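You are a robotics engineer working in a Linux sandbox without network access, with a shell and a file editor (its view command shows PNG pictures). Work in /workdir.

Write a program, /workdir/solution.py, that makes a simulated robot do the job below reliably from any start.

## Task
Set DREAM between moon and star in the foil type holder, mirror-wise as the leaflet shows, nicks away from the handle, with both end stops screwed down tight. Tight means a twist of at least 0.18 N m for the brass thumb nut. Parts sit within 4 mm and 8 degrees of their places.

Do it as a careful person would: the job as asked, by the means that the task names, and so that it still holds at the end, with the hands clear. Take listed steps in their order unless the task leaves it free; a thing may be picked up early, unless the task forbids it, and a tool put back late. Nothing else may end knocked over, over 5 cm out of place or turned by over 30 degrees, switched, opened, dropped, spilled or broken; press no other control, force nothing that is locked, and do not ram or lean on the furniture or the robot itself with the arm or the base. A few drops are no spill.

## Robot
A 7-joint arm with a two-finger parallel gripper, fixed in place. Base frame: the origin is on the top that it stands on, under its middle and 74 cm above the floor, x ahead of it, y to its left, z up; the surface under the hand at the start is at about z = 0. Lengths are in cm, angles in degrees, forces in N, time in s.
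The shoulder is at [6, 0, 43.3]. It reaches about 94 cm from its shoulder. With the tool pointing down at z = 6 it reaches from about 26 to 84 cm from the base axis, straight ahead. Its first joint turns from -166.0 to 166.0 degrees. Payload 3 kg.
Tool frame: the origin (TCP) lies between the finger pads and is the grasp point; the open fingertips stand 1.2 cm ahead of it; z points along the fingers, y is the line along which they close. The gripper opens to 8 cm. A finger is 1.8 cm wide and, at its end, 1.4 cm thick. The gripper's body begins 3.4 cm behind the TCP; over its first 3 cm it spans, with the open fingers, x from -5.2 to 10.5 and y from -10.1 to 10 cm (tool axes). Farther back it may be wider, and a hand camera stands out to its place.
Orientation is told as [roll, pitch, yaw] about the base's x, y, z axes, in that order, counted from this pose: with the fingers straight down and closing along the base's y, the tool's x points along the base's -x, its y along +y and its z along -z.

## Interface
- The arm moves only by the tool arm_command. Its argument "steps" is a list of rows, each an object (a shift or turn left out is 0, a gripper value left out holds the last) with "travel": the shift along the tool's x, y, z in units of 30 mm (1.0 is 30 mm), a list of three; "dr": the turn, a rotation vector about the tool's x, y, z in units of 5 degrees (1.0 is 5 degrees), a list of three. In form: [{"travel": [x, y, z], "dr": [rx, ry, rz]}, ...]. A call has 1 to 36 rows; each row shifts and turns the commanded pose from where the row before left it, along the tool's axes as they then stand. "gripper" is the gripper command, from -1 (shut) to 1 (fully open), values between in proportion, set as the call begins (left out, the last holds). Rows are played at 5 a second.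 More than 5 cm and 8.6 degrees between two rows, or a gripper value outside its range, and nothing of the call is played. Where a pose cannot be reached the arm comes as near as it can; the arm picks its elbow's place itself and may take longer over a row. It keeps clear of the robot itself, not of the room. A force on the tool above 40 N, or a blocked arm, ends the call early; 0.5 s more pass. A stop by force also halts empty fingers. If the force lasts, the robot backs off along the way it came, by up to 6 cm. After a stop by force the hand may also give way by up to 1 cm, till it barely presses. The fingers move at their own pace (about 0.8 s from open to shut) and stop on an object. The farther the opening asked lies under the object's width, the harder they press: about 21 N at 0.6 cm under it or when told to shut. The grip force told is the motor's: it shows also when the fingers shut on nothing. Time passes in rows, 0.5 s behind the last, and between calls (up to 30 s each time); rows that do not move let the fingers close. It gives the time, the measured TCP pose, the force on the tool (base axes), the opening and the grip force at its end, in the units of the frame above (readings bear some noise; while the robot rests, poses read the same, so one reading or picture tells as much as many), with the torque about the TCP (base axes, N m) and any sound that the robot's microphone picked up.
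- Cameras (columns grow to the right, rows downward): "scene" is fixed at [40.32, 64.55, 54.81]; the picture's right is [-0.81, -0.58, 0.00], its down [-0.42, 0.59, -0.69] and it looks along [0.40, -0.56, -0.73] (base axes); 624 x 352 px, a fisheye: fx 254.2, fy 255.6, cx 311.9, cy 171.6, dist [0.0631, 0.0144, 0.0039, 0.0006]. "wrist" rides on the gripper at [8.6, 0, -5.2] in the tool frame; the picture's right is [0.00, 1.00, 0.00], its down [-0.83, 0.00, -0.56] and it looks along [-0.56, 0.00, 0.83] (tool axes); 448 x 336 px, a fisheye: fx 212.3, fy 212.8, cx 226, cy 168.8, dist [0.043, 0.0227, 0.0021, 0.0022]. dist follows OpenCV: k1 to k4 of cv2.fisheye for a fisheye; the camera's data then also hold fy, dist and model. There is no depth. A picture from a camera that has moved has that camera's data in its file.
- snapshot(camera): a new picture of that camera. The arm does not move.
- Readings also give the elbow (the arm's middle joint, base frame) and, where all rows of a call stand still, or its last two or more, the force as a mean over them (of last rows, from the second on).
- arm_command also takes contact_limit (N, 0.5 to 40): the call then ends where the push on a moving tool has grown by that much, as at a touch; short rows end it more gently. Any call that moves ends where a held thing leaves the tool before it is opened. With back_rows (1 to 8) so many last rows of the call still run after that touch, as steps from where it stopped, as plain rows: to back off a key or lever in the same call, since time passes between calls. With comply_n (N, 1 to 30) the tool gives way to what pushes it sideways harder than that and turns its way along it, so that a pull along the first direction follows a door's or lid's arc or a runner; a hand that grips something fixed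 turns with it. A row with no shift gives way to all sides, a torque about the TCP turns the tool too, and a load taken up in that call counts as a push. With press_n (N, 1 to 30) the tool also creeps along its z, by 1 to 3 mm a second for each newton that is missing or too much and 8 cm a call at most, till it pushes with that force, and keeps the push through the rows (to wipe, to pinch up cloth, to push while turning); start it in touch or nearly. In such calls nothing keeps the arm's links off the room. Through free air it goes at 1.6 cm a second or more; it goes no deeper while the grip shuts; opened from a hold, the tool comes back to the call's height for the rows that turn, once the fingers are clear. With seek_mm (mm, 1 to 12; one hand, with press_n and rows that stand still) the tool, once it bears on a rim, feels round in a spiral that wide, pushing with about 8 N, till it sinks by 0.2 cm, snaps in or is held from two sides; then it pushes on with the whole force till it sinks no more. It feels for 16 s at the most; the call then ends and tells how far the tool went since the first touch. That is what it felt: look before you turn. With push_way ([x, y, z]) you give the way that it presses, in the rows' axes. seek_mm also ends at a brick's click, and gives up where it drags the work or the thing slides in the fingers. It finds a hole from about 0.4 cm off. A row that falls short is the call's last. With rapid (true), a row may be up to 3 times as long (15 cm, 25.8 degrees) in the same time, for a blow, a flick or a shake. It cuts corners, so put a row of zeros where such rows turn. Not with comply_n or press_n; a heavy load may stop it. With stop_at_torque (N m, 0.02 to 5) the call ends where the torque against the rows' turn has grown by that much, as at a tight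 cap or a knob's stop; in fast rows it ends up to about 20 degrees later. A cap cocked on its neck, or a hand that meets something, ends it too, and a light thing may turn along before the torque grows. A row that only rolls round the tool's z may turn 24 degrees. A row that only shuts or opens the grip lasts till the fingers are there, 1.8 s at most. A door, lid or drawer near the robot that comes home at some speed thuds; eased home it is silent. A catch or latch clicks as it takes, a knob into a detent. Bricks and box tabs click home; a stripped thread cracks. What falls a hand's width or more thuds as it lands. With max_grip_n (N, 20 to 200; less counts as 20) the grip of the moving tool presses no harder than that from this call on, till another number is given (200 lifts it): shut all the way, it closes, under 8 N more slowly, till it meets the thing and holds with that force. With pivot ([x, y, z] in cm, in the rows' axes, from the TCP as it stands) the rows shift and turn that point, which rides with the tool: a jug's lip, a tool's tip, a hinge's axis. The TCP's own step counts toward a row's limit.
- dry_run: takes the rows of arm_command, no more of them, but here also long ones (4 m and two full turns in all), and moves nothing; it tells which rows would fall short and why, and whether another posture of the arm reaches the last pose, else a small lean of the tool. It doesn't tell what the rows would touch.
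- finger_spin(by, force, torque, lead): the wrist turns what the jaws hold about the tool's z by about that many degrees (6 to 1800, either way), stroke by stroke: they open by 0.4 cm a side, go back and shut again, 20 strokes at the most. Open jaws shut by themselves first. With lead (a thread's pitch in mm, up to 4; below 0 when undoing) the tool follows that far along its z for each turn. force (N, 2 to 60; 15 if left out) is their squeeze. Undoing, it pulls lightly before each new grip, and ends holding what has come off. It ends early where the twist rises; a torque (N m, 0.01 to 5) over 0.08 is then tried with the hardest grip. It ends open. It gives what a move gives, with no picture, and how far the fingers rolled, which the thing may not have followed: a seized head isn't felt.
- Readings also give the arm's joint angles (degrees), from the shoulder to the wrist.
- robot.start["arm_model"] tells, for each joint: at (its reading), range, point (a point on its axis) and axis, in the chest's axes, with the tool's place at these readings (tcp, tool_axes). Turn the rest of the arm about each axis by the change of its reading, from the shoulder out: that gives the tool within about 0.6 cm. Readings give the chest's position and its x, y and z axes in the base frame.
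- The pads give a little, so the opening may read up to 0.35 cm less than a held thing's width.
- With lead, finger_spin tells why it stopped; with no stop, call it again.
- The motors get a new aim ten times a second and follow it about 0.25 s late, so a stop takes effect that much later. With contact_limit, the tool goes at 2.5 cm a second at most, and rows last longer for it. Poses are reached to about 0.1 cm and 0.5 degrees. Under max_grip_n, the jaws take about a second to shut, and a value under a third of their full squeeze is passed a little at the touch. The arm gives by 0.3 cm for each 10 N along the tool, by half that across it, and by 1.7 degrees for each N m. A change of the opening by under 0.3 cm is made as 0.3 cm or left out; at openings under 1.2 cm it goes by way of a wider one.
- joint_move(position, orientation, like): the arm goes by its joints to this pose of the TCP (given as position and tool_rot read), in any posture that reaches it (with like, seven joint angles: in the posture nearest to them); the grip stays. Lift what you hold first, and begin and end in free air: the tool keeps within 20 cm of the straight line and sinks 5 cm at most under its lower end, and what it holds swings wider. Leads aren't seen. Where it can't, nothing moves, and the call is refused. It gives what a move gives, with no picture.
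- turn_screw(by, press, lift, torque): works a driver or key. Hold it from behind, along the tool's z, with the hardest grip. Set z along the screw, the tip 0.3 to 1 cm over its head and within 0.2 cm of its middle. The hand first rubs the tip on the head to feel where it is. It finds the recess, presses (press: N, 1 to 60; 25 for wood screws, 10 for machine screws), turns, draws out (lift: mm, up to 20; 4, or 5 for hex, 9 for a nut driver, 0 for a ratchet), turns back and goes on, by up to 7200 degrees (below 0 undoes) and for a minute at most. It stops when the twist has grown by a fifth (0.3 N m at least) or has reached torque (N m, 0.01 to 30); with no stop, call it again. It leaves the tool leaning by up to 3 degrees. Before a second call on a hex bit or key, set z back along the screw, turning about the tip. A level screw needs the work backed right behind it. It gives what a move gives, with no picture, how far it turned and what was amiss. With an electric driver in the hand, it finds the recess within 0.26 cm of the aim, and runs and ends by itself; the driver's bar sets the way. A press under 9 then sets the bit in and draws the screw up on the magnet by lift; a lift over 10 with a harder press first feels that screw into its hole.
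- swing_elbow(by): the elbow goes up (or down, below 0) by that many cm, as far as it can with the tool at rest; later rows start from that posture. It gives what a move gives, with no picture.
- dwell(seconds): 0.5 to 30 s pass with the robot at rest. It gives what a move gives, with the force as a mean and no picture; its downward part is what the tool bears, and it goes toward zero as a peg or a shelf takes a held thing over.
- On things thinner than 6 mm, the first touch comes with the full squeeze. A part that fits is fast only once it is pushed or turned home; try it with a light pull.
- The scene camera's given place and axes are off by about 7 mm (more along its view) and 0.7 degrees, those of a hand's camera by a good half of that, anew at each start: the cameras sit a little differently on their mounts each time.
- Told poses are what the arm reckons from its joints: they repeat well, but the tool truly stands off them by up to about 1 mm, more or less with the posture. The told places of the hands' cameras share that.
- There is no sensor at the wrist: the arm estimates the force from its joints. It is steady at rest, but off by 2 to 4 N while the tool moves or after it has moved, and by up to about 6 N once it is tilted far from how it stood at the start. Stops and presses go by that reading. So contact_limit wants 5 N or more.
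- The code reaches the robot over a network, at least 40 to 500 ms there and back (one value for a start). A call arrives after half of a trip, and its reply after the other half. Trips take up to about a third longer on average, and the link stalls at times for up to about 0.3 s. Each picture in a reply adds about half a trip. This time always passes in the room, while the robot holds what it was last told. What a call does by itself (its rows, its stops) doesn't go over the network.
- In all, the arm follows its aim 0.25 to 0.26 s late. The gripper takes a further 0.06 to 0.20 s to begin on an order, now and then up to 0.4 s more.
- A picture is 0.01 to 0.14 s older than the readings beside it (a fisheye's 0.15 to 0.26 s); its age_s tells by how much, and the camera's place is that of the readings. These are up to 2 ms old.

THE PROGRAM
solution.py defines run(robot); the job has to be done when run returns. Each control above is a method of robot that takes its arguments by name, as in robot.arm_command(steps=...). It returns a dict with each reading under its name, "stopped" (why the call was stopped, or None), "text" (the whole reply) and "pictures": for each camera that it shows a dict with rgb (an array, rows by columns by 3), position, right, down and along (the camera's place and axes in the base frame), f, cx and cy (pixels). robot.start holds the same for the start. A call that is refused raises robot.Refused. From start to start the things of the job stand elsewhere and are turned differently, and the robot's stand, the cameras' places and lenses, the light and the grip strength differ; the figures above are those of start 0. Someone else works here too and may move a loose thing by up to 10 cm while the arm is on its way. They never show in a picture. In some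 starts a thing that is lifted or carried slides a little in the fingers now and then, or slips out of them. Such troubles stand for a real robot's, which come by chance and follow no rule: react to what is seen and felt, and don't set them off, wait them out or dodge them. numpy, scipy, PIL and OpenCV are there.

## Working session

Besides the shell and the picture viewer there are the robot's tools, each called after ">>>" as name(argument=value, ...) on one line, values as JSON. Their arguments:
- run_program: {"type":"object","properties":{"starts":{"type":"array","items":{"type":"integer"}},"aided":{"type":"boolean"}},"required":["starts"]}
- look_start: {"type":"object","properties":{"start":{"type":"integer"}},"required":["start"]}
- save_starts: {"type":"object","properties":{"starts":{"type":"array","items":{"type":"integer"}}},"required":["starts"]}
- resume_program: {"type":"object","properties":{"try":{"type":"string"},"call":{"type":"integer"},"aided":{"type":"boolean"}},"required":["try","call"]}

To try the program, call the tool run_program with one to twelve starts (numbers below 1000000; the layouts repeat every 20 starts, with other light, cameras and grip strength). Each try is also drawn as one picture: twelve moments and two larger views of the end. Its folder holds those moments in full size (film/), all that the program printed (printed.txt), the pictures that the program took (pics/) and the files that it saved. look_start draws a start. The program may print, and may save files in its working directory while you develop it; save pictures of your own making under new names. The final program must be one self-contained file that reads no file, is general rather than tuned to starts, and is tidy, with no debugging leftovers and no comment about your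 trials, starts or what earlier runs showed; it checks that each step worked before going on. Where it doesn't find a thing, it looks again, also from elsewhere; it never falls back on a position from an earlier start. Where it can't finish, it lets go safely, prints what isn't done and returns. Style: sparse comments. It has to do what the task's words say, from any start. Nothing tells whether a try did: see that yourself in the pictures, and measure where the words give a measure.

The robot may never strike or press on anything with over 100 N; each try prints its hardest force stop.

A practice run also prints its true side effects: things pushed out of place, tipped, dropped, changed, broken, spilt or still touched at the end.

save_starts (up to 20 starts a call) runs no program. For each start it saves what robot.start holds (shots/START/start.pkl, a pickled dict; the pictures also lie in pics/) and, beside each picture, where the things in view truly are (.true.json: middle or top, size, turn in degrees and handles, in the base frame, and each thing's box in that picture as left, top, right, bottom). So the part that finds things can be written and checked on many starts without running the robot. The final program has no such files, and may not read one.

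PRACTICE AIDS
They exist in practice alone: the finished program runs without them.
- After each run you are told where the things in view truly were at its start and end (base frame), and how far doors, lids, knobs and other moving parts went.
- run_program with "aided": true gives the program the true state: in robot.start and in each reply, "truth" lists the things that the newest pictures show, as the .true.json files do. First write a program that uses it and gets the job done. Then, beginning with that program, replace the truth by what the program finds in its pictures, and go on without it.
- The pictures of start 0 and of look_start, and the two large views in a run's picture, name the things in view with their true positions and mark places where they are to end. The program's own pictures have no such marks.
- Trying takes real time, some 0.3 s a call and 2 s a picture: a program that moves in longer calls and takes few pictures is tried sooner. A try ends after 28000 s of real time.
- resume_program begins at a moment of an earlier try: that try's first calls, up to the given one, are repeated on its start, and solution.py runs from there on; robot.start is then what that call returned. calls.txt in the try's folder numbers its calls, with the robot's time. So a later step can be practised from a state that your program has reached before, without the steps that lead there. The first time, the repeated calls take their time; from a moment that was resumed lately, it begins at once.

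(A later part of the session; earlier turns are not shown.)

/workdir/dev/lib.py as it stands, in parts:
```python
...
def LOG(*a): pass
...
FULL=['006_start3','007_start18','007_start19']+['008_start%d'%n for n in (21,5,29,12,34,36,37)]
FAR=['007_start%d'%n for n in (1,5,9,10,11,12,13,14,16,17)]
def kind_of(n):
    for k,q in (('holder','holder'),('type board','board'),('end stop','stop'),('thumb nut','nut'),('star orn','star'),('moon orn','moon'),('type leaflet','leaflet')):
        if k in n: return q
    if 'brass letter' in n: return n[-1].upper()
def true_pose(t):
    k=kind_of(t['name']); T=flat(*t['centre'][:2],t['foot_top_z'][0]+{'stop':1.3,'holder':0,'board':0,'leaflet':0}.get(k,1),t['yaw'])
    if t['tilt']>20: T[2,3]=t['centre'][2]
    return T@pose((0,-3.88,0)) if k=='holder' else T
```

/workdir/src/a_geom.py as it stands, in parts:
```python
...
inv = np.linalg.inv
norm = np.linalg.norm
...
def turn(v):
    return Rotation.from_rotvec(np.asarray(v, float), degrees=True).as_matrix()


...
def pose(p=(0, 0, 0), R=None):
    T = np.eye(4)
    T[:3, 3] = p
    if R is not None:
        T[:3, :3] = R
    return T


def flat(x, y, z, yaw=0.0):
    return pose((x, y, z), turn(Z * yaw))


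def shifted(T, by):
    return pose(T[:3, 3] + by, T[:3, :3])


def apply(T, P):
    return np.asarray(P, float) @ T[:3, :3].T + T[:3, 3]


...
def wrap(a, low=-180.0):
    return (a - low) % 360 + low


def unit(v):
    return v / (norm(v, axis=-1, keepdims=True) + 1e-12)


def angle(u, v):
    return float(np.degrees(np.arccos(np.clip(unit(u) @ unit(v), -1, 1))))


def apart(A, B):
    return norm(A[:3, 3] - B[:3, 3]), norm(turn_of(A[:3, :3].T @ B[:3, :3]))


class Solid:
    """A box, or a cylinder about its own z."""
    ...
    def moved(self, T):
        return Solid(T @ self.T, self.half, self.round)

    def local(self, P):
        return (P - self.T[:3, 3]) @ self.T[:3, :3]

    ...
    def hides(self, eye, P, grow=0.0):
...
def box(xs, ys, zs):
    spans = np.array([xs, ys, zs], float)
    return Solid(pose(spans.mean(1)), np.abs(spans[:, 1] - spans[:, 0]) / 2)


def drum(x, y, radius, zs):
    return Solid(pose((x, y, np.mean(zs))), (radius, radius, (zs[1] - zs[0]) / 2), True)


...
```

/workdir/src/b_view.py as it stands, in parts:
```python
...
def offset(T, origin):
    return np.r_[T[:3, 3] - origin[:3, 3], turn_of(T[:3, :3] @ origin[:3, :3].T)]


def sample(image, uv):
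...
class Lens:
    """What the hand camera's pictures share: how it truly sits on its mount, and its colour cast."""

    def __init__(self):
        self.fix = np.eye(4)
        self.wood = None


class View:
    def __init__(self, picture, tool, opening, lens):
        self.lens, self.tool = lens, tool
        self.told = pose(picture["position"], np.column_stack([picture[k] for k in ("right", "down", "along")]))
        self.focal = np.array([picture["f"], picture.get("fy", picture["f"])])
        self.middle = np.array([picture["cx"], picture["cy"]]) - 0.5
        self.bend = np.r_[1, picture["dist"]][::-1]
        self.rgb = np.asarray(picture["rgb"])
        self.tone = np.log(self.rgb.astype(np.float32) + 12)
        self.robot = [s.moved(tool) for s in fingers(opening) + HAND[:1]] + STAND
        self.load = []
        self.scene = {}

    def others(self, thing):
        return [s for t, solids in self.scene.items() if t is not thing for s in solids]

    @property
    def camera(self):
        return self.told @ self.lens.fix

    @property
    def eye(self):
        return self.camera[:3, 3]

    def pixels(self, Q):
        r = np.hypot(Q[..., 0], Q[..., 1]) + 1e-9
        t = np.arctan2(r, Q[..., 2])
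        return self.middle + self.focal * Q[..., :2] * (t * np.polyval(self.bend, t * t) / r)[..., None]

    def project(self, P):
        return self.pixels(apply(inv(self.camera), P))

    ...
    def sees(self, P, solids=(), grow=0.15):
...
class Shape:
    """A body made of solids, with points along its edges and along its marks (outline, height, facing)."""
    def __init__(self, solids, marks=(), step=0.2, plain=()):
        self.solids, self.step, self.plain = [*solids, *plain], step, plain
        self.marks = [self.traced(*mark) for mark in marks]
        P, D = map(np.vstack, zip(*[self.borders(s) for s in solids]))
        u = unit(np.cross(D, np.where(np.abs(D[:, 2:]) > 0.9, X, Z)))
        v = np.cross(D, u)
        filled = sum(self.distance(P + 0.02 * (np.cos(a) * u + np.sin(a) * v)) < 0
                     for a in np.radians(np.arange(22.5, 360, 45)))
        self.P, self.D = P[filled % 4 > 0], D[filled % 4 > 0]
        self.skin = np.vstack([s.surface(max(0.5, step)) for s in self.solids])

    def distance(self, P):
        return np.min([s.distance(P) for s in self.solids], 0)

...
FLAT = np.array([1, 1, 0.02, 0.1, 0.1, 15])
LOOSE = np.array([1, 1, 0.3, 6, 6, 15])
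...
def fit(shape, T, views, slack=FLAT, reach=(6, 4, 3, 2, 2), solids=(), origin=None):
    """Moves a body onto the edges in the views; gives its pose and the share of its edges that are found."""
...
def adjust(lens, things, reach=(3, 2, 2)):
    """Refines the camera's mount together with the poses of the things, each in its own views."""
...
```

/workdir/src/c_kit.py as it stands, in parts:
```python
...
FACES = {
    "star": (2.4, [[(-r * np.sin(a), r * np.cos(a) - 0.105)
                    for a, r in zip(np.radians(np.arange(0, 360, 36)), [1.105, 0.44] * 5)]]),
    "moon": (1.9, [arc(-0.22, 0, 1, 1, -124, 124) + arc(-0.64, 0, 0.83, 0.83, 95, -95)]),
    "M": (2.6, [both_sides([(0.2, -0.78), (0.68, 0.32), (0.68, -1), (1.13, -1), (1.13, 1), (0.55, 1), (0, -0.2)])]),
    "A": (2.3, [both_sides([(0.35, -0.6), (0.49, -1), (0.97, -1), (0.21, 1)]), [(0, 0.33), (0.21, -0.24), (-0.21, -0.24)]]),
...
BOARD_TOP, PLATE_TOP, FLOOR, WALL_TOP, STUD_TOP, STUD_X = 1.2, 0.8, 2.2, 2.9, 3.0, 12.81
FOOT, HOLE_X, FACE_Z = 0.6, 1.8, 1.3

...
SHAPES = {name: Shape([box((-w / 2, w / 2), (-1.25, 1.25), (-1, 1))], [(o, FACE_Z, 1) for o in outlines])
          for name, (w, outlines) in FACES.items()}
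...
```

View /workdir/v/a.png

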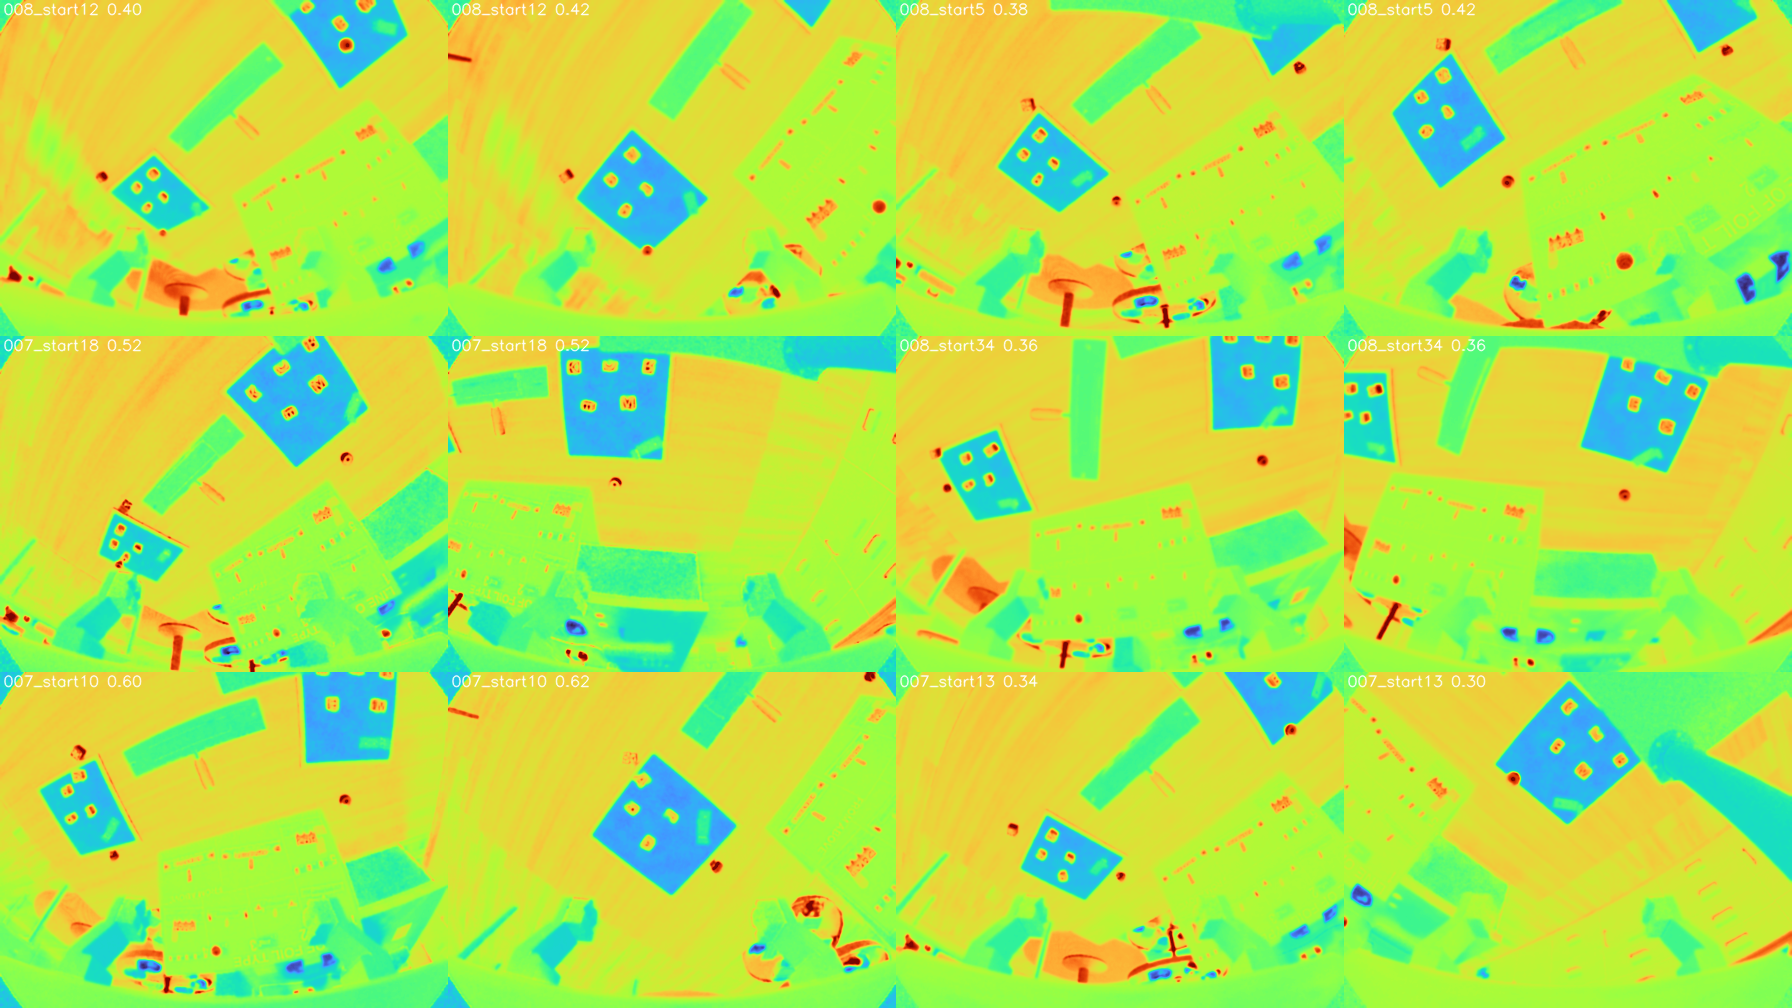

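```bash
cd /workdir
python3 - <<'E'
t=open('src/c_kit.py').read().rstrip('\n')+'\n'
t+='''SHAPES["leaflet"] = Shape([Solid(pose((0, -2.9, 13.25), turn(X * -27)), (21, 0.02, 14.85))], step=2.0,
                          plain=[box((-20, 20), (3, 9.7), (0, 22))])
SHAPES["brass"] = Shape([box((-1.15, 1.15), (-1.15, 1.15), (-1.15, 1.15))])
SHAPES["black"] = Shape([drum(0, 0, 3, (-1.3, 1.3))])
CUBE_TURNS = Rotation.create_group("O").as_matrix()
RESTS = {"brass": [(0, 0, 0)], "nut": [(0, 0, 0), (180, 0, 0), (90, 0, 0)],
         "stop": [(0, 0, 0), (90, 0, 0), (-90, 0, 0), (0, -90, 0), (0, 159.3, 0)]}


def resting(kind, x, y, R, ground):
    return pose((x, y, ground - (SHAPES[kind].hull @ R[2]).min()), R)


def face_picture(kind, points):
    """1 where points in the plane of a face lie on its glyph, 0 where they do not."""
    image = np.zeros((160, 160), np.uint8)
    cv2.fillPoly(image, [np.int32(np.array(o) * 640 + 1280) for o in FACES[kind][1]], 255, shift=4)
    return sample(cv2.GaussianBlur(image / np.float32(255), (0, 0), 2.8), points[..., :2] * 40 + 80)


def lattice(half_x, half_y, step):
    ticks = [np.arange(-int(h / step), int(h / step) + 1) * step for h in (half_x, half_y)]
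    return np.dstack(np.meshgrid(*ticks, [0.0]))


def face_patterns():
    """Each glyph at each heading, as weights over a square patch."""
    labels, masks, patterns = [], [], []
    for (kind, (width, _)), yaw in itertools.product(FACES.items(), range(0, 360, 8)):
        P = lattice(1.55, 1.55, 0.1).reshape(-1, 3) @ turn(Z * yaw)
        mask = (np.abs(P[:, :2]) < (width / 2 - 0.08, 1.13)).all(1)
        pattern = face_picture(kind, P)
        labels.append((kind, yaw))
        masks.append(mask)
        patterns.append(unit((pattern - pattern[mask].mean()) * mask))
    return labels, np.float32(masks), np.float32(patterns)


FACE_LABELS, FACE_MASKS, FACE_PATTERNS = face_patterns()


class Thing:
    def __init__(self, kind, T, views=()):
        self.kind, self.T, self.views = kind, T, list(views)
        self.slack = FLAT
        self.seat = None
        self.looks = 0

    @property
    def shape(self):
        return SHAPES[self.kind]

    @property
    def place(self):
        return self.T[:3, 3]

    @property
    def solids(self):
        return [s.moved(self.T) for s in self.shape.solids]


'''
open('src/c_kit.py','w').write(t)
t=open('src/b_view.py').read()
t=t.replace('''for s in self.solids])

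    def distance''','''for s in self.solids])
        self.hull = np.vstack([self.skin] + [points for points, _, _ in self.marks])

    def distance''')
t=t.replace('''        self.robot = [s.moved''','''        soft = cv2.GaussianBlur(self.tone, (0, 0), 0.8)
        self.tint = soft @ np.float32([[1, -0.5, 0], [0, 1, 1], [-1, -0.5, 0]])
        self.odd = None
        self.robot = [s.moved''')
t=t.replace('''    def pixels(self, Q):''','''    @property
    def warmth(self):
        """Red over blue, against the bench: brass is above 0, steel about -0.35, felt about -0.6."""
        return self.tint[..., 0] - self.lens.wood[0]

    def pixels(self, Q):''')
t=t.replace("and its colour cast.","and the tint of the bench.")
open('src/b_view.py','w').write(t)
E
cat > src/e_scene.py <<'E'
# ---------------------------------------------------------------- finding things

CELL = 0.5
GRID = lattice(85, 57, CELL) + (20, 27, 0)


def step_at(values, level, width):
    return np.clip((values - level) / width, -1, 1)


def mosaic(views, height, layer, solids=()):
    """The mean of a layer of the views over the bench at that height, and where it was seen."""
    P = (GRID + np.multiply.outer(height, Z)).reshape(-1, 3)
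    total, weight = 0.0, np.zeros(len(P))
    for view in views:
        d = view.eye - P
        far = norm(d, axis=1)
        w = np.clip(d[:, 2] / far - 0.52, 0, 0.2) / far ** 2
        w[w > 0] *= view.sees(P[w > 0], solids, 0.4)
        image = np.atleast_3d(layer(view)).astype(np.float32)
        values = np.zeros((len(P), image.shape[2]))
        values[w > 0] = sample(image, view.project(P[w > 0]))
        total, weight = total + values * w[:, None], weight + w
    mean = (total / (weight[:, None] + 3e-6)).reshape(*GRID.shape[:2], -1)
    return np.float32(mean.transpose(2, 0, 1)), weight.reshape(GRID.shape[:2]) > 2e-5


def best_places(layers, yaws, count):
    """Poses at which weighted rectangles agree best with maps of the bench."""
    P = lattice(*[max(np.abs([r[:2] for _, rects in layers for r in rects]).max() * 1.3, 18)] * 2, CELL)
    best, best_yaw = np.full(GRID.shape[:2], -np.inf), np.zeros(GRID.shape[:2])
    for yaw in yaws:
        x, y, _ = (P @ turn(Z * yaw)).transpose(2, 0, 1)
        kernels = [sum(w * ((x > xs[0]) & (x < xs[1]) & (y > ys[0]) & (y < ys[1])) for xs, ys, w in rects)
                   for _, rects in layers]
        score = sum(cv2.filter2D(image, -1, np.float32(kernel), borderType=cv2.BORDER_CONSTANT)
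                    for (image, _), kernel in zip(layers, kernels)) / np.abs(kernels).sum()
        best_yaw[score > best] = yaw
        best = np.maximum(best, score)
    for _ in range(count):
        at = np.unravel_index(best.argmax(), best.shape)
        yield best[at], flat(*GRID[at], best_yaw[at])
        best[norm(GRID - GRID[at], axis=-1) < 18] = -np.inf


def find_boards(views):
    (felt,), _ = mosaic(views, BOARD_TOP, lambda v: step_at(-v.warmth, 0.4, 0.08))
    rects = [((-10.6, 10.6), (-11.1, 11.1), 2.5), ((-12, 12), (-12.5, 12.5), -1.5)]
    for score, T in best_places([(felt, rects)], range(0, 90, 3), 3):
        T, found = max((fit(SHAPES["board"], T @ flat(0, 0, 0, yaw), views, reach=(10, 6, 4, 3)) for yaw in (0, 90)),
                       key=lambda result: result[1])
        LOG('board?', score, found, T)  #D
        if score > 0.3 and found > 0.2:
            yield Thing("board", T, views)


def find_holder(views):
    def layer(v):
        steel = step_at(-np.abs(v.warmth + 0.36), -0.12, 0.05)
        return np.dstack([steel, step_at(v.lens.wood[1] - v.tint[..., 1], 0.2, 0.06)])

    (steel, red), _ = mosaic(views, 1.6, layer)
    layers = [(steel, [((-14.4, 14.4), (-3.2, 3.2), 2), ((-16, 16), (-5.2, 5.2), -1)]),
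              (red, [((-1.1, 1.1), (5.2, 10.6), 12), ((-3, 3), (4, 12.5), -2)])]
    for score, T in best_places(layers, range(0, 360, 4), 1):
        T, found = fit(SHAPES["holder"], T, views, reach=(10, 6, 4, 3))
        LOG('holder?', score, found, T)  #D
        if score > 0.5:
            yield Thing("holder", T, views)


def find_leaflet(views):
    layers = []
    for z in (0.5, 5, 10):
        (paper,), _ = mosaic(views, z, lambda v: step_at(-np.abs(v.warmth + 0.2), -0.14, 0.04))
        y = z * 0.51 - 9.65
        layers.append((paper, [((-21, 21), (y, y + 8), 2), ((-25, 25), (y - 4, y + 8), -1)] if z < 1 else
                       [((-21, 21), (y, y + 2), 1)]))
    for score, T in best_places(layers, range(0, 360, 4), 1):
        T, found = fit(SHAPES["leaflet"], T, views, FLAT * (2, 2, 1, 1, 1, 0.3), reach=(12, 8, 5, 3))
        LOG('leaflet?', score, found, T)  #D
        if score > 0.4:
            yield Thing("leaflet", T, views)


def correlation(a, b):
    return float(unit(a - a.mean()) @ unit(b - b.mean()))


def face_guesses(view, centre):
    """Kinds and poses of upright type whose face looks like what the view shows round centre."""
    P = lattice(2.65, 2.65, 0.1) + centre
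    patch = sample(view.tone, view.project(P))[..., :2].mean(-1)
    windows = np.lib.stride_tricks.sliding_window_view(patch - patch.mean(), (31, 31)).reshape(-1, 961)
    spread = windows ** 2 @ FACE_MASKS.T - (windows @ FACE_MASKS.T) ** 2 / FACE_MASKS.sum(1)
    scores = windows @ FACE_PATTERNS.T / np.sqrt(np.maximum(spread, 0) + 0.2)
    spots, taken = P[15:-15, 15:-15].reshape(-1, 3), []
    for i in np.argsort(-scores.max(0)):
        kind, yaw = FACE_LABELS[i]
        if scores[:, i].max() < max(0.55, scores.max() - 0.15) or len(taken) > 5:
            break
        if all(k != kind or abs(wrap(y - yaw)) > 30 for k, y in taken):
            taken.append((kind, yaw))
            yield kind, flat(*(spots[scores[:, i].argmax()] - Z * FACE_Z), yaw)


def pattern_match(T, P, normal, pattern, views, solids):
    """Mean correlation of the views with a pattern on one side of a body, and how well that side was seen."""
    P, normal = apply(T, P), T[:3, :3] @ normal
    total = weight = 0.0
    for view in views:
        d = view.eye - P.mean(0)
        if unit(d) @ normal > 0.25:
            seen = view.sees(P, solids, 0.05)
            if seen.mean() > 0.4:
                w = seen.mean() * (unit(d) @ normal * 20 / norm(d)) ** 2
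                total += w * correlation(sample(view.tone, view.project(P[seen]))[:, :2].mean(1), pattern[seen])
                weight += w
    return total / (weight + 1e-6), min(weight / 0.25, 1)


def face_match(kind, T, views, solids=()):
    P = lattice(FACES[kind][0] / 2 - 0.1, 1.12, 0.1).reshape(-1, 3) + Z * FACE_Z
    return pattern_match(T, P, Z, face_picture(kind, P), views, solids)


def nick_match(T, views, solids):
    P = lattice(0.6, 0.7, 0.08).reshape(-1, 3) @ turn(X * 90).T - Y * 1.25
    return pattern_match(T, P, -Y, -np.exp(-((P[:, 2] - NICK_Z) / 0.14) ** 2), views, solids)


def outline_match(shape, T, views, solids):
    """How well the body covers what stands out from the ground round it, from 0 to 1."""
    body = [s.moved(T) for s in shape.solids]
    half = norm(shape.skin, axis=1).max() + 0.8
    both = either = 0.0
    for view in views:
        d = T[:3, 3] - view.eye
        side = unit(np.cross(d, X + 0.3 * Y))
        P = T[:3, 3] + lattice(half, half, half / 16).reshape(-1, 3) @ [side, unit(np.cross(d, side)), d]
        ends = view.eye + 1.6 * (P - view.eye)
        inside, near = (np.any([s.hides(view.eye, ends, grow) for s in body], 0) for grow in (0, 0.9))
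        counts = near & view.sees(P)
        for s in solids:
            counts &= ~s.hides(view.eye, ends if norm(s.half) < 5 else P, 0.15)
        odd, inside = sample(view.odd, view.project(P[counts])), inside[counts]
        both += np.maximum(odd, 0) @ inside / (d @ d)
        either += (np.abs(odd) @ inside + np.maximum(odd, 0) @ ~inside + 5) / (d @ d)
    return both / either


class Scene:
    def __init__(self):
        self.lens = Lens()
        self.things = []

    def all(self, *kinds):
        return [t for t in self.things if t.kind in kinds]

    @property
    def holder(self):
        return next(iter(self.all("holder")), None)

    @property
    def parts(self):
        return [t for t in self.things if t.kind not in ("holder", "board", "leaflet")]

    def solids(self, *without, near=None):
        solids = [s for t in self.things if t not in without for s in t.solids]
        return solids if near is None else [s for s in solids if s.distance(near) < 9]

    def ground(self, P):
        """Height of the bench, board or holder under the points."""
        height = np.zeros(np.shape(P)[:-1])
        for t in self.all("board", "holder"):
            for s in t.solids[:2]:
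                over = (np.abs(s.local(P)[..., :2]) < s.half[:2]).all(-1)
                height = np.maximum(height, over * round(s.T[2, 3] + s.half[2], 1))
        return height

    def mark_odd(self, view):
        """Marks each pixel from -1 (bare bench, felt or holder) over 0 (can't tell) to 1 (something lies there)."""
        rows, columns = view.tone.shape[:2]
        uv = np.dstack(np.meshgrid(np.arange(0.5, columns, 2), np.arange(0.5, rows, 2))).reshape(-1, 2)
        rays, eye = view.rays(uv), view.eye
        ends, top = (eye + rays * (eye[2] - z) / np.maximum(-rays[:, 2:], 0.1) for z in (0, BOARD_TOP))

        def spread(mask):
            return np.kron(mask.reshape(rows // 2, -1), np.ones((2, 2), bool))

        def covered(kind, grow):
            hits = [s.hides(eye, ends, grow) for t in self.all(kind) for s in t.solids if s.half.min() > -grow]
            return spread(np.any(hits + [np.zeros(len(ends), bool)], 0))

        warmth, light = view.warmth, view.tint[..., 2]
        open_ = spread(view.sees(ends, grow=0.3) & (rays[:, 2] < -0.2)) & ~covered("leaflet", 0.8)
        wood = open_ & (np.abs(warmth) < 0.08)
        light = light - (np.median(light[wood]) if wood.sum() > 500 else np.percentile(light, 90))
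        odd = np.maximum(step_at(warmth, 0.15, 0.08), np.minimum(step_at(-light, 0.35, 0.15), step_at(-warmth, 0.08, 0.08)))
        odd = np.maximum(odd, np.minimum(step_at(-light, 0.55, 0.2), 0))
        for board in self.all("board"):
            outside = spread((np.abs(board.solids[0].local(top)) - board.solids[0].half)[:, :2].max(1))
            rim, felt = outside < 2.2, outside < -0.3
            odd[rim] = np.minimum(odd, np.maximum(step_at(warmth, 0.26, 0.08), step_at(-light, 0.5, 0.15)))[rim]
            odd[outside < 0.3] = np.maximum(step_at(warmth, 0.18, 0.08), 0)[outside < 0.3]
            if (felt & open_).sum() > 100:
                level = min(np.percentile(warmth[felt & open_], 35), -0.45)
                odd[felt] = step_at(warmth, (level - 0.33) / 2, 0.07)[felt]
        rim, steel = covered("holder", 0.3), covered("holder", -0.2)
        odd[rim] = np.maximum(step_at(warmth, 0.18, 0.08), 0)[rim]
        odd[steel] = np.maximum(step_at(warmth, -0.14, 0.08), np.minimum(step_at(-light, 0.7, 0.25), 0))[steel]
        odd[rim & (view.tint[..., 1] < view.lens.wood[1] - 0.15)] = 0
        view.odd = np.float32(odd * open_)

    def take_in(self, views):
        """Brings what is known of the things in line with fresh views."""
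        if self.lens.wood is None:
            tints = np.vstack([v.tint[:200:3, 40:-40:3].reshape(-1, 3) for v in views])
            counts, levels = np.histogram(tints[:, 0], np.arange(0.1, 1.0, 0.01))
            level = levels[ndimage.gaussian_filter1d(counts.astype(float), 2).argmax()]
            self.lens.wood = np.median(tints[np.abs(tints[:, 0] - level) < 0.05], 0)
        for kind, find, count in (("board", find_boards, 2), ("holder", find_holder, 1), ("leaflet", find_leaflet, 1)):
            lost = [t for t in self.all(kind) if not self.still_there(t, views)]
            if lost or len(self.all(kind)) < count:
                for new in find(views):
                    kept = [t for t in self.all(kind) if t not in lost]
                    if lost and all(norm(t.place - new.place) > 15 for t in kept):
                        old = min(lost, key=lambda t: norm(t.place - new.place))
                        lost.remove(old)
                        old.views = new.views
                        self.put(old, new.T)
                    elif len(kept + lost) < count and all(norm(t.place - new.place) > 15 for t in kept):
                        self.things.append(new)
        if not self.parts:
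            adjust(self.lens, self.all("board", "holder"), (6, 4, 3, 2))
        for view in views:
            self.mark_odd(view)
        self.find_spots(views)

    def put(self, thing, T):
        thing.T = T
        if thing is self.holder:
            for part in self.parts:
                if part.seat is not None:
                    part.T = T @ part.seat

    def still_there(self, thing, views):
        P = apply(thing.T, thing.shape.P)
        views = [v for v in views if v.sees(P).mean() > 0.5 and norm(v.eye - thing.place) < 60]
        if not views:
            return True
        T, found = fit(thing.shape, thing.T, views, reach=(4, 2), solids=self.solids(thing))
        return found > 0.3 and apart(T, thing.T)[0] < 0.5

    def find_spots(self, views):
        """Drops the parts that are gone, and adds what stands out from the ground as a part of unknown kind."""
        ground = self.ground(GRID)
        (odd, warm), seen = mosaic(views, ground + 1, lambda v: np.dstack([v.odd, (v.odd > 0) * step_at(v.warmth, -0.22, 0.1)]))
        odd, warm = (cv2.blur(image, (3, 3)) for image in (odd, warm))
        for part in self.parts:
            near = norm(GRID - part.place * (1, 1, 0), axis=-1) < 0.8
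            if part.seat is None and near.any() and seen[near].all() and odd[near].max() < -0.3:
                self.things.remove(part)
        score = odd - 2 * np.maximum(cv2.blur(odd, (25, 25)), 0)
        for part in self.parts:
            score[np.min([s.distance(GRID + Z * s.T[2, 3]) for s in part.solids], 0) < 0.9] = -1
        while score.max() > 0.2:
            at = np.unravel_index(score.argmax(), score.shape)
            kind, radius = ("brass", 1.7) if warm[at] > -0.1 else ("black", 4.2)
            mass, centre = np.maximum(score, 0) * ((warm > -0.1) == (kind == "brass")), GRID[at]
            for _ in range(3):
                near = norm(GRID - centre, axis=-1) < radius
                centre = mass[near] @ GRID[near] / mass[near].sum()
            if mass[near].sum() > (1.5 if kind == "brass" else 8):
                self.things.append(Thing(kind, pose(centre + Z * (self.ground(centre) + 1.2)), views))
                score[(norm(GRID - centre, axis=-1) < radius + 0.6) & ((warm <= -0.1) | (kind == "brass"))] = -1
            score[norm(GRID - GRID[at], axis=-1) < 1.1] = -1

    def guesses(self, part, views):
        """Kinds and rough poses that a part might have."""
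        around = part.place + lattice(1, 1, 1).reshape(-1, 3)
        cells = lattice(6, 6, 0.25)[:, :, None] + part.place * (1, 1, 0) + np.arange(0, 9, 0.25)[:, None] * Z
        odd = np.mean([sample(cv2.blur(v.odd, (5, 5)), v.project(cells)) for v in views], 0)
        for ground in np.unique(self.ground(around)):
            dark = part.kind in ("black", "stop")
            if not dark:
                upper = max(views, key=lambda v: unit(v.eye - part.place)[2] ** 2 / norm(v.eye - part.place))
                yield from face_guesses(upper, np.r_[part.place[:2], ground + 1 + FACE_Z])
            for kind in ["stop"] if dark else ["nut", "brass"]:
                shifts = lattice(*[1.8 if dark else 1] * 2, 0.25).reshape(-1, 1, 3)
                for rest in RESTS[kind]:
                    span = 90 if kind == "brass" else 1 if kind == "nut" and rest[0] != 90 else 360
                    options = []
                    for yaw in range(0, span, 15):
                        T = resting(kind, *part.place[:2], turn(Z * yaw) @ turn(rest), ground)
                        at = np.rint((apply(T, SHAPES[kind].skin[::3]) + shifts - cells[0, 0, 0]) * 4).astype(int)
                        x, y, z = np.clip(at, 0, np.array(odd.shape) - 1).transpose(2, 0, 1)
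                        inside = odd[y, x, z].mean(1) - 0.03 * norm(shifts[:, 0], axis=1)
                        options.append((inside.max(), shifted(T, shifts[inside.argmax(), 0])))
                    for _, T in sorted(options, key=lambda o: -o[0])[:6]:
                        yield kind, T

    def rate(self, kind, T, views, solids, slack=FLAT):
        """Fits a guess to the views; gives its merit, kind and pose."""
        T, found = fit(SHAPES[kind], T, views, slack, (6, 4, 3, 2), solids)
        merit = found + outline_match(SHAPES[kind], T, views, solids)
        if kind in FACES:
            (face, face_seen), (nick, nick_seen) = face_match(kind, T, views, solids), nick_match(T, views, solids)
            merit += 1.5 * face_seen * (face - 0.6) + 0.3 * nick_seen * (nick - 0.4)
        return merit, kind, T

    def near_views(self, part, solids, count=3):
        P = apply(part.T, part.shape.skin[::4])
        P = P[P[:, 2] > part.place[2]]
        shares = {v: v.sees(P, solids, 0).mean() for v in part.views if v.odd is not None}
        views = sorted((v for v in shares if shares[v] > 0.5), key=lambda v: norm(v.eye - part.place) / shares[v])
        return views[:count]

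    def identify(self, part):
        """Works out a part's kind and pose from its views; gives whether that is sure."""
        solids = self.solids(part, *self.all("black"), near=part.place)
        views = self.near_views(part, solids)
        if not views:
            return False
        rated = sorted((self.rate(kind, T, views, solids) for kind, T in self.guesses(part, views)), key=lambda r: -r[0])
        _, kind, T = rated[0]
        if kind == "brass":
            known = [t.kind for t in self.things if t is not part]
            ground = T[2, 3] - 1.15
            rated = [r for r in rated if r[1] == "nut"]
            rated += [self.rate(k, resting(k, *T[:2, 3], T[:3, :3] @ R, ground), views, solids)
                      for k in LINE if k not in known for R in CUBE_TURNS]
            rated.sort(key=lambda r: -r[0])
        tilted = max((self.rate(k, T, views, solids, LOOSE) for _, k, T in rated[:4]), key=lambda r: r[0])
        leans = tilted[0] > rated[0][0] + 0.08
        merit, kind, T = tilted if leans else rated[0]

        def differs(k, U):
            return k != kind or (angle(U[:3, 2], T[:3, 2]) if k == "nut" else apart(U, T)[1]) > 30

        rival = max([m for m, k, U in rated if differs(k, U)], default=0)
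        LOG('  id', part.place, kind, merit, rival, leans, T, [round(norm(v.eye - part.place)) for v in views])  #D
        part.guess = merit, kind, T, LOOSE if leans else FLAT
        part.rival = rival  #D
        return merit > 1.25 and merit > rival + 0.08 and norm(views[0].eye - part.place) < 27


E
sed -i 's/^FOOT, HOLE_X, FACE_Z = 0.6, 1.8, 1.3/FOOT, HOLE_X, FACE_Z, NICK_Z = 0.6, 1.8, 1.3, 0.25/' src/c_kit.py
cat > dev/t5.py <<'E'
import lib,time
from lib import *
L=[]; lib.LOG=lambda *a: L.append(a)
runs=(FULL+[f for f in FAR if f not in('007_start5','007_start12')])[int(sys.argv[1])::2]
for r in runs:
    V,tr,lens=views(r); sc=Scene(); sc.lens=lens; L.clear(); t0=time.time()
    sc.take_in([v for v in V if v.tag=='far'])
    o=f'{r[4:]} {time.time()-t0:.0f}s '+' '.join(f'{a[0][0]}{a[1]:.2f}/{a[2]:.2f}' for a in L); used=[]; worst=0
    for t in tr:
        k=kind_of(t['name'])
        if not k: continue
        T=true_pose(t); c=sc.all(k if k in('board','holder','leaflet') else 'black' if k=='stop' else 'brass')
        b=min(c,key=lambda q:norm(q.place[:2]-T[:2,3]),default=None); d=norm(b.place[:2]-T[:2,3]) if b else 99
        if d>2: o+=f' MISS {k}{T[:2,3]}'; continue
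        used.append(b)
        if k in('holder','leaflet'): o+=f' {k[0]}{offset(inv(T)@b.T,np.eye(4))[[0,1,5]]}'
        else: worst=max(worst,d)
    print(o.replace('0.','.'),'worst %.1f'%worst,'EXTRA',[(t.kind,*t.place[:2].round().tolist()) for t in sc.things if t not in used],flush=True)
E
cd dev; export OMP_NUM_THREADS=1; python3 t5.py 0 > o0.txt 2>&1 & python3 t5.py 1 > o1.txt 2>&1; wait; cat o0.txt o1.txt
```

```text
start3 7s b.73/.75 b.64/.82 b.08/.05 h.82/.63 l.70/.41 h[-.01  .13 -.01] l[.44 .25 1.79] worst 0.6 EXTRA [('black', -18.0, 72.0), ('black', -27.0, 82.0), ('black', 71.0, 73.0), ('black', -23.0, 76.0), ('black', -10.0, 71.0), ('brass', -15.0, 70.0), ('brass', -11.0, 70.0), ('black', -2.0, 71.0), ('black', 5.0, 71.0), ('brass', -28.0, 81.0), ('brass', -8.0, 70.0), ('brass', 2.0, 70.0), ('brass', 6.0, 70.0), ('brass', 67.0, 71.0)]
start19 7s b.74/.46 b.69/.62 b.12/.29 h.75/.50 l.66/.45 h[ .18 -.06 -.22] l[.66 .46 1.49] worst 0.6 EXTRA [('black', -27.0, 82.0), ('black', -18.0, 71.0), ('black', -23.0, 76.0), ('black', -10.0, 71.0), ('black', -0.0, 71.0), ('black', 8.0, 71.0), ('brass', 2.0, 69.0), ('brass', 10.0, 69.0), ('brass', -15.0, 70.0), ('brass', 6.0, 69.0), ('brass', -2.0, 69.0), ('brass', -7.0, 70.0), ('brass', -11.0, 69.0), ('black', 16.0, 71.0), ('brass', 19.0, 70.0)]
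start5 7s b.80/.84 b.32/.92 b.08/.16 h.80/.61 l.61/.40 h[.11 .07 .11] MISS stop[-37.   11.2] l[-.08  .56  1.81] MISS M[-29.1   9.4] MISS E[-24.5  14.7] MISS moon[-21.8   7.6] MISS K[-17.1  12.9] worst 0.6 EXTRA [('black', -64.0, 30.0), ('brass', 100.0, -4.0), ('brass', -64.0, 29.0), ('brass', 97.0, -2.0), ('brass', 103.0, -6.0), ('brass', 96.0, -18.0), ('brass', -61.0, 30.0), ('brass', -13.0, 82.0), ('brass', -16.0, 84.0), ('black', -56.0, 39.0), ('brass', 93.0, -17.0), ('brass', -52.0, 40.0), ('brass', -56.0, 35.0)]
start12 7s b.64/.53 b.59/.62 b.08/.18 h.78/.53 l.71/.31 h[ .24  .15 -.05] l[.44 .12 3.73] worst 0.7 EXTRA [('black', -14.0, 72.0), ('brass', 69.0, 71.0), ('brass', 67.0, 72.0), ('brass', -11.0, 70.0), ('black', -19.0, 78.0), ('black', -5.0, 71.0), ('black', 77.0, 70.0), ('brass', 66.0, 70.0), ('brass', 75.0, 70.0), ('brass', -2.0, 70.0), ('brass', -6.0, 70.0)]
start36 7s b.72/.77 b.68/.81 b.08/.36 h.81/.61 l.76/.43 h[ .06 -.04 -.23] l[ .03 -.13  2.18] worst 0.6 EXTRA [('black', 74.0, 72.0), ('black', -14.0, 72.0), ('black', -19.0, 78.0), ('black', -21.0, 83.0), ('black', -5.0, 71.0), ('brass', -10.0, 70.0), ('brass', -7.0, 70.0), ('black', 3.0, 71.0), ('brass', 5.0, 70.0), ('brass', 9.0, 70.0), ('brass', 71.0, 70.0)]
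start1 7s b.71/.82 b.70/.81 b.08/.16 h.82/.71 l.69/.48 h[-.02 -.11  .05] l[-.05 -.09  2.35] worst 0.9 EXTRA [('black', 58.0, 81.0), ('black', 61.0, 74.0), ('brass', 52.0, 83.0), ('black', -32.0, 75.0), ('brass', 47.0, 71.0), ('brass', 55.0, 83.0), ('black', -26.0, 71.0), ('brass', 58.0, 71.0), ('brass', 57.0, 74.0), ('brass', -23.0, 69.0), ('brass', 47.0, 74.0), ('black', -18.0, 70.0), ('brass', 45.0, 78.0), ('black', -41.0, 80.0), ('brass', 44.0, 72.0), ('brass', 50.0, 71.0), ('brass', 61.0, 83.0), ('brass', -19.0, 69.0), ('brass', 49.0, 76.0), ('brass', 45.0, 81.0), ('black', 38.0, 72.0), ('brass', -8.0, 69.0)]
start10 7s b.71/.78 b.62/.76 b.12/.22 h.85/.59 l.73/.45 h[-.1   .12  .22] l[-.05  .17  .56] MISS K[-4.3 2.8] worst 0.8 EXTRA [('black', 65.0, 74.0), ('black', -22.0, 72.0), ('black', -15.0, 71.0), ('brass', -19.0, 70.0), ('brass', 60.0, 71.0), ('brass', 51.0, 71.0), ('black', -28.0, 76.0), ('brass', -13.0, 70.0), ('black', -39.0, 83.0), ('brass', 56.0, 72.0), ('brass', -23.0, 70.0), ('brass', 58.0, 74.0), ('brass', 63.0, 72.0), ('brass', 54.0, 70.0), ('brass', 58.0, 83.0), ('brass', -41.0, 82.0), ('brass', 48.0, 72.0), ('brass', 53.0, 73.0), ('brass', 55.0, 82.0)]
start13 7s b.75/.64 b.67/.73 b.08/.01 h.79/.66 l.64/.47 h[-.06 -.01 -.05] l[ .    .31 -.01] worst 0.7 EXTRA [('brass', -28.0, 83.0), ('brass', -17.0, 70.0), ('brass', 65.0, 71.0), ('black', 68.0, 72.0), ('black', -22.0, 74.0), ('brass', 55.0, 70.0), ('brass', 62.0, 73.0), ('brass', 62.0, 76.0), ('brass', -13.0, 70.0), ('black', -26.0, 80.0), ('black', -8.0, 71.0), ('brass', -26.0, 80.0), ('brass', -9.0, 70.0), ('brass', 60.0, 79.0), ('brass', -5.0, 70.0)]
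start16 7s b.75/.86 b.71/.81 b.08/.36 h.82/.60 l.66/.38 h[ .29  .17 -.08] l[.38 .13 .99] worst 0.8 EXTRA [('black', 75.0, 73.0), ('black', -14.0, 72.0), ('black', -19.0, 79.0), ('black', -6.0, 71.0), ('brass', -11.0, 70.0), ('brass', -7.0, 70.0), ('brass', -19.0, 77.0), ('black', 2.0, 72.0), ('brass', -3.0, 70.0), ('brass', 5.0, 71.0), ('brass', -21.0, 81.0), ('brass', 8.0, 71.0), ('brass', 1.0, 70.0), ('brass', 75.0, 80.0)]
start18 7s b.71/.71 b.69/.65 b.08/.09 h.79/.64 l.74/.54 h[ .07 -.26 -.37] l[.93 .15 .2 ] worst 1.0 EXTRA [('black', 83.0, 71.0), ('black', -4.0, 72.0), ('black', -8.0, 77.0), ('black', 9.0, 70.0), ('brass', 63.0, 29.0), ('black', 2.0, 70.0), ('brass', 79.0, 71.0), ('brass', 62.0, 38.0), ('brass', 79.0, 80.0), ('brass', 62.0, 33.0), ('brass', 64.0, 21.0), ('brass', 77.0, 69.0), ('brass', 64.0, 26.0), ('black', 17.0, 70.0), ('brass', 21.0, 68.0)]
start21 7s b.73/.65 b.71/.81 b.10/.18 h.79/.53 l.69/.38 h[.1  .1  .04] l[ .03 -.02  2.24] worst 0.6 EXTRA [('black', 61.0, 74.0), ('brass', 60.0, 82.0), ('black', -28.0, 72.0), ('brass', 56.0, 72.0), ('black', -33.0, 76.0), ('brass', 46.0, 71.0), ('brass', 50.0, 71.0), ('brass', -23.0, 70.0), ('brass', 59.0, 71.0), ('brass', -20.0, 70.0), ('brass', -27.0, 70.0), ('brass', -16.0, 70.0), ('black', -41.0, 80.0), ('brass', 54.0, 83.0), ('brass', -12.0, 70.0), ('brass', 53.0, 72.0), ('brass', 44.0, 74.0), ('brass', 38.0, 70.0)]
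start29 7s b.68/.74 b.68/.67 b.08/.24 h.78/.57 l.74/.47 h[ .21  .13 -.14] l[.38 .72 1.63] worst 1.1 EXTRA [('brass', 70.0, 71.0), ('black', -13.0, 72.0), ('black', -19.0, 78.0), ('black', -5.0, 71.0), ('black', 76.0, 71.0), ('black', 4.0, 71.0), ('brass', -11.0, 70.0), ('brass', 67.0, 72.0), ('brass', -7.0, 70.0), ('brass', -2.0, 70.0), ('brass', 4.0, 70.0), ('brass', 1.0, 70.0), ('brass', 79.0, 71.0), ('brass', 72.0, 73.0)]
start34 7s b.69/.86 b.62/.79 b.08/.00 h.84/.65 l.73/.50 h[-.29 -.05 -.19] l[-.27  .36  .15] worst 0.9 EXTRA [('black', -22.0, 72.0), ('black', -12.0, 71.0), ('black', 67.0, 73.0), ('black', -29.0, 76.0), ('black', -2.0, 71.0), ('black', -39.0, 83.0), ('brass', -20.0, 70.0), ('brass', -40.0, 82.0), ('brass', -30.0, 76.0), ('brass', -14.0, 70.0), ('brass', -10.0, 70.0), ('brass', -3.0, 70.0), ('brass', 2.0, 70.0), ('black', 7.0, 72.0), ('brass', 7.0, 70.0), ('brass', 64.0, 71.0)]
start37 7s b.66/.84 b.65/.78 b.08/.08 h.82/.68 l.72/.41 h[.19 .18 .  ] l[.21 .3  .83] worst 0.5 EXTRA [('black', -5.0, 72.0), ('black', -8.0, 79.0), ('black', 4.0, 71.0), ('brass', 76.0, 72.0), ('black', 13.0, 71.0), ('brass', -2.0, 70.0), ('brass', 7.0, 70.0), ('brass', 1.0, 70.0), ('brass', 78.0, 70.0), ('brass', 12.0, 70.0), ('brass', 15.0, 70.0)]
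start9 7s b.68/.78 b.65/.82 b.14/.31 h.86/.72 l.73/.44 h[ .14  .01 -.13] l[.02 .25 1.65] worst 0.6 EXTRA [('brass', 69.0, 71.0), ('black', -13.0, 72.0), ('black', -19.0, 77.0), ('black', -21.0, 83.0), ('black', -5.0, 71.0), ('brass', -6.0, 70.0), ('brass', 66.0, 71.0), ('brass', -3.0, 70.0), ('black', 3.0, 71.0), ('black', 77.0, 70.0), ('brass', 73.0, 71.0), ('brass', 2.0, 70.0), ('brass', 5.0, 70.0), ('brass', -11.0, 69.0), ('brass', 69.0, 74.0)]
start11 7s b.71/.47 b.62/.62 b.08/.00 h.76/.51 l.76/.43 h[ .17  .04 -.01] l[-.01  .22  .03] worst 0.9 EXTRA [('black', -19.0, 72.0), ('black', -27.0, 82.0), ('brass', 65.0, 71.0), ('black', -24.0, 76.0), ('brass', 62.0, 74.0), ('brass', 60.0, 71.0), ('black', -10.0, 71.0), ('black', 73.0, 70.0), ('brass', -36.0, 84.0), ('brass', 63.0, 71.0), ('brass', -16.0, 70.0), ('brass', 62.0, 76.0), ('brass', -29.0, 82.0), ('brass', -10.0, 70.0), ('black', -3.0, 71.0), ('brass', 102.0, 9.0), ('brass', 75.0, 71.0), ('brass', -3.0, 70.0), ('brass', 3.0, 70.0)]
start14 7s b.66/.55 b.62/.59 b.08/.00 h.79/.48 l.72/.40 h[-.17 -.06 -.24] l[-.24  .21  .39] worst 0.8 EXTRA [('black', -22.0, 72.0), ('black', 67.0, 73.0), ('brass', 74.0, 80.0), ('brass', 77.0, 82.0), ('black', -12.0, 71.0), ('black', -28.0, 76.0), ('black', -3.0, 71.0), ('brass', 99.0, 51.0), ('brass', -40.0, 83.0), ('brass', -19.0, 70.0), ('brass', -14.0, 70.0), ('brass', -2.0, 70.0), ('brass', -37.0, 81.0), ('black', 4.0, 71.0), ('brass', -35.0, 83.0), ('brass', 8.0, 71.0), ('brass', 103.0, 51.0), ('brass', 91.0, 69.0), ('brass', 4.0, 70.0)]
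start17 7s b.70/.56 b.67/.62 b.08/.08 h.81/.51 l.65/.42 h[-.1  -.02 -.12] l[.03 .74 .75] worst 0.9 EXTRA [('black', -5.0, 72.0), ('black', 83.0, 71.0), ('black', -8.0, 79.0), ('black', 7.0, 71.0), ('brass', 77.0, 70.0), ('brass', -2.0, 69.0), ('brass', 75.0, 73.0), ('black', 14.0, 71.0), ('brass', 74.0, 70.0), ('brass', 85.0, 73.0), ('brass', 63.0, 40.0), ('brass', 62.0, 25.0), ('brass', 63.0, 36.0), ('brass', 80.0, 70.0), ('brass', 63.0, 32.0), ('brass', 82.0, 79.0), ('brass', 17.0, 70.0), ('brass', 79.0, 79.0)]
```

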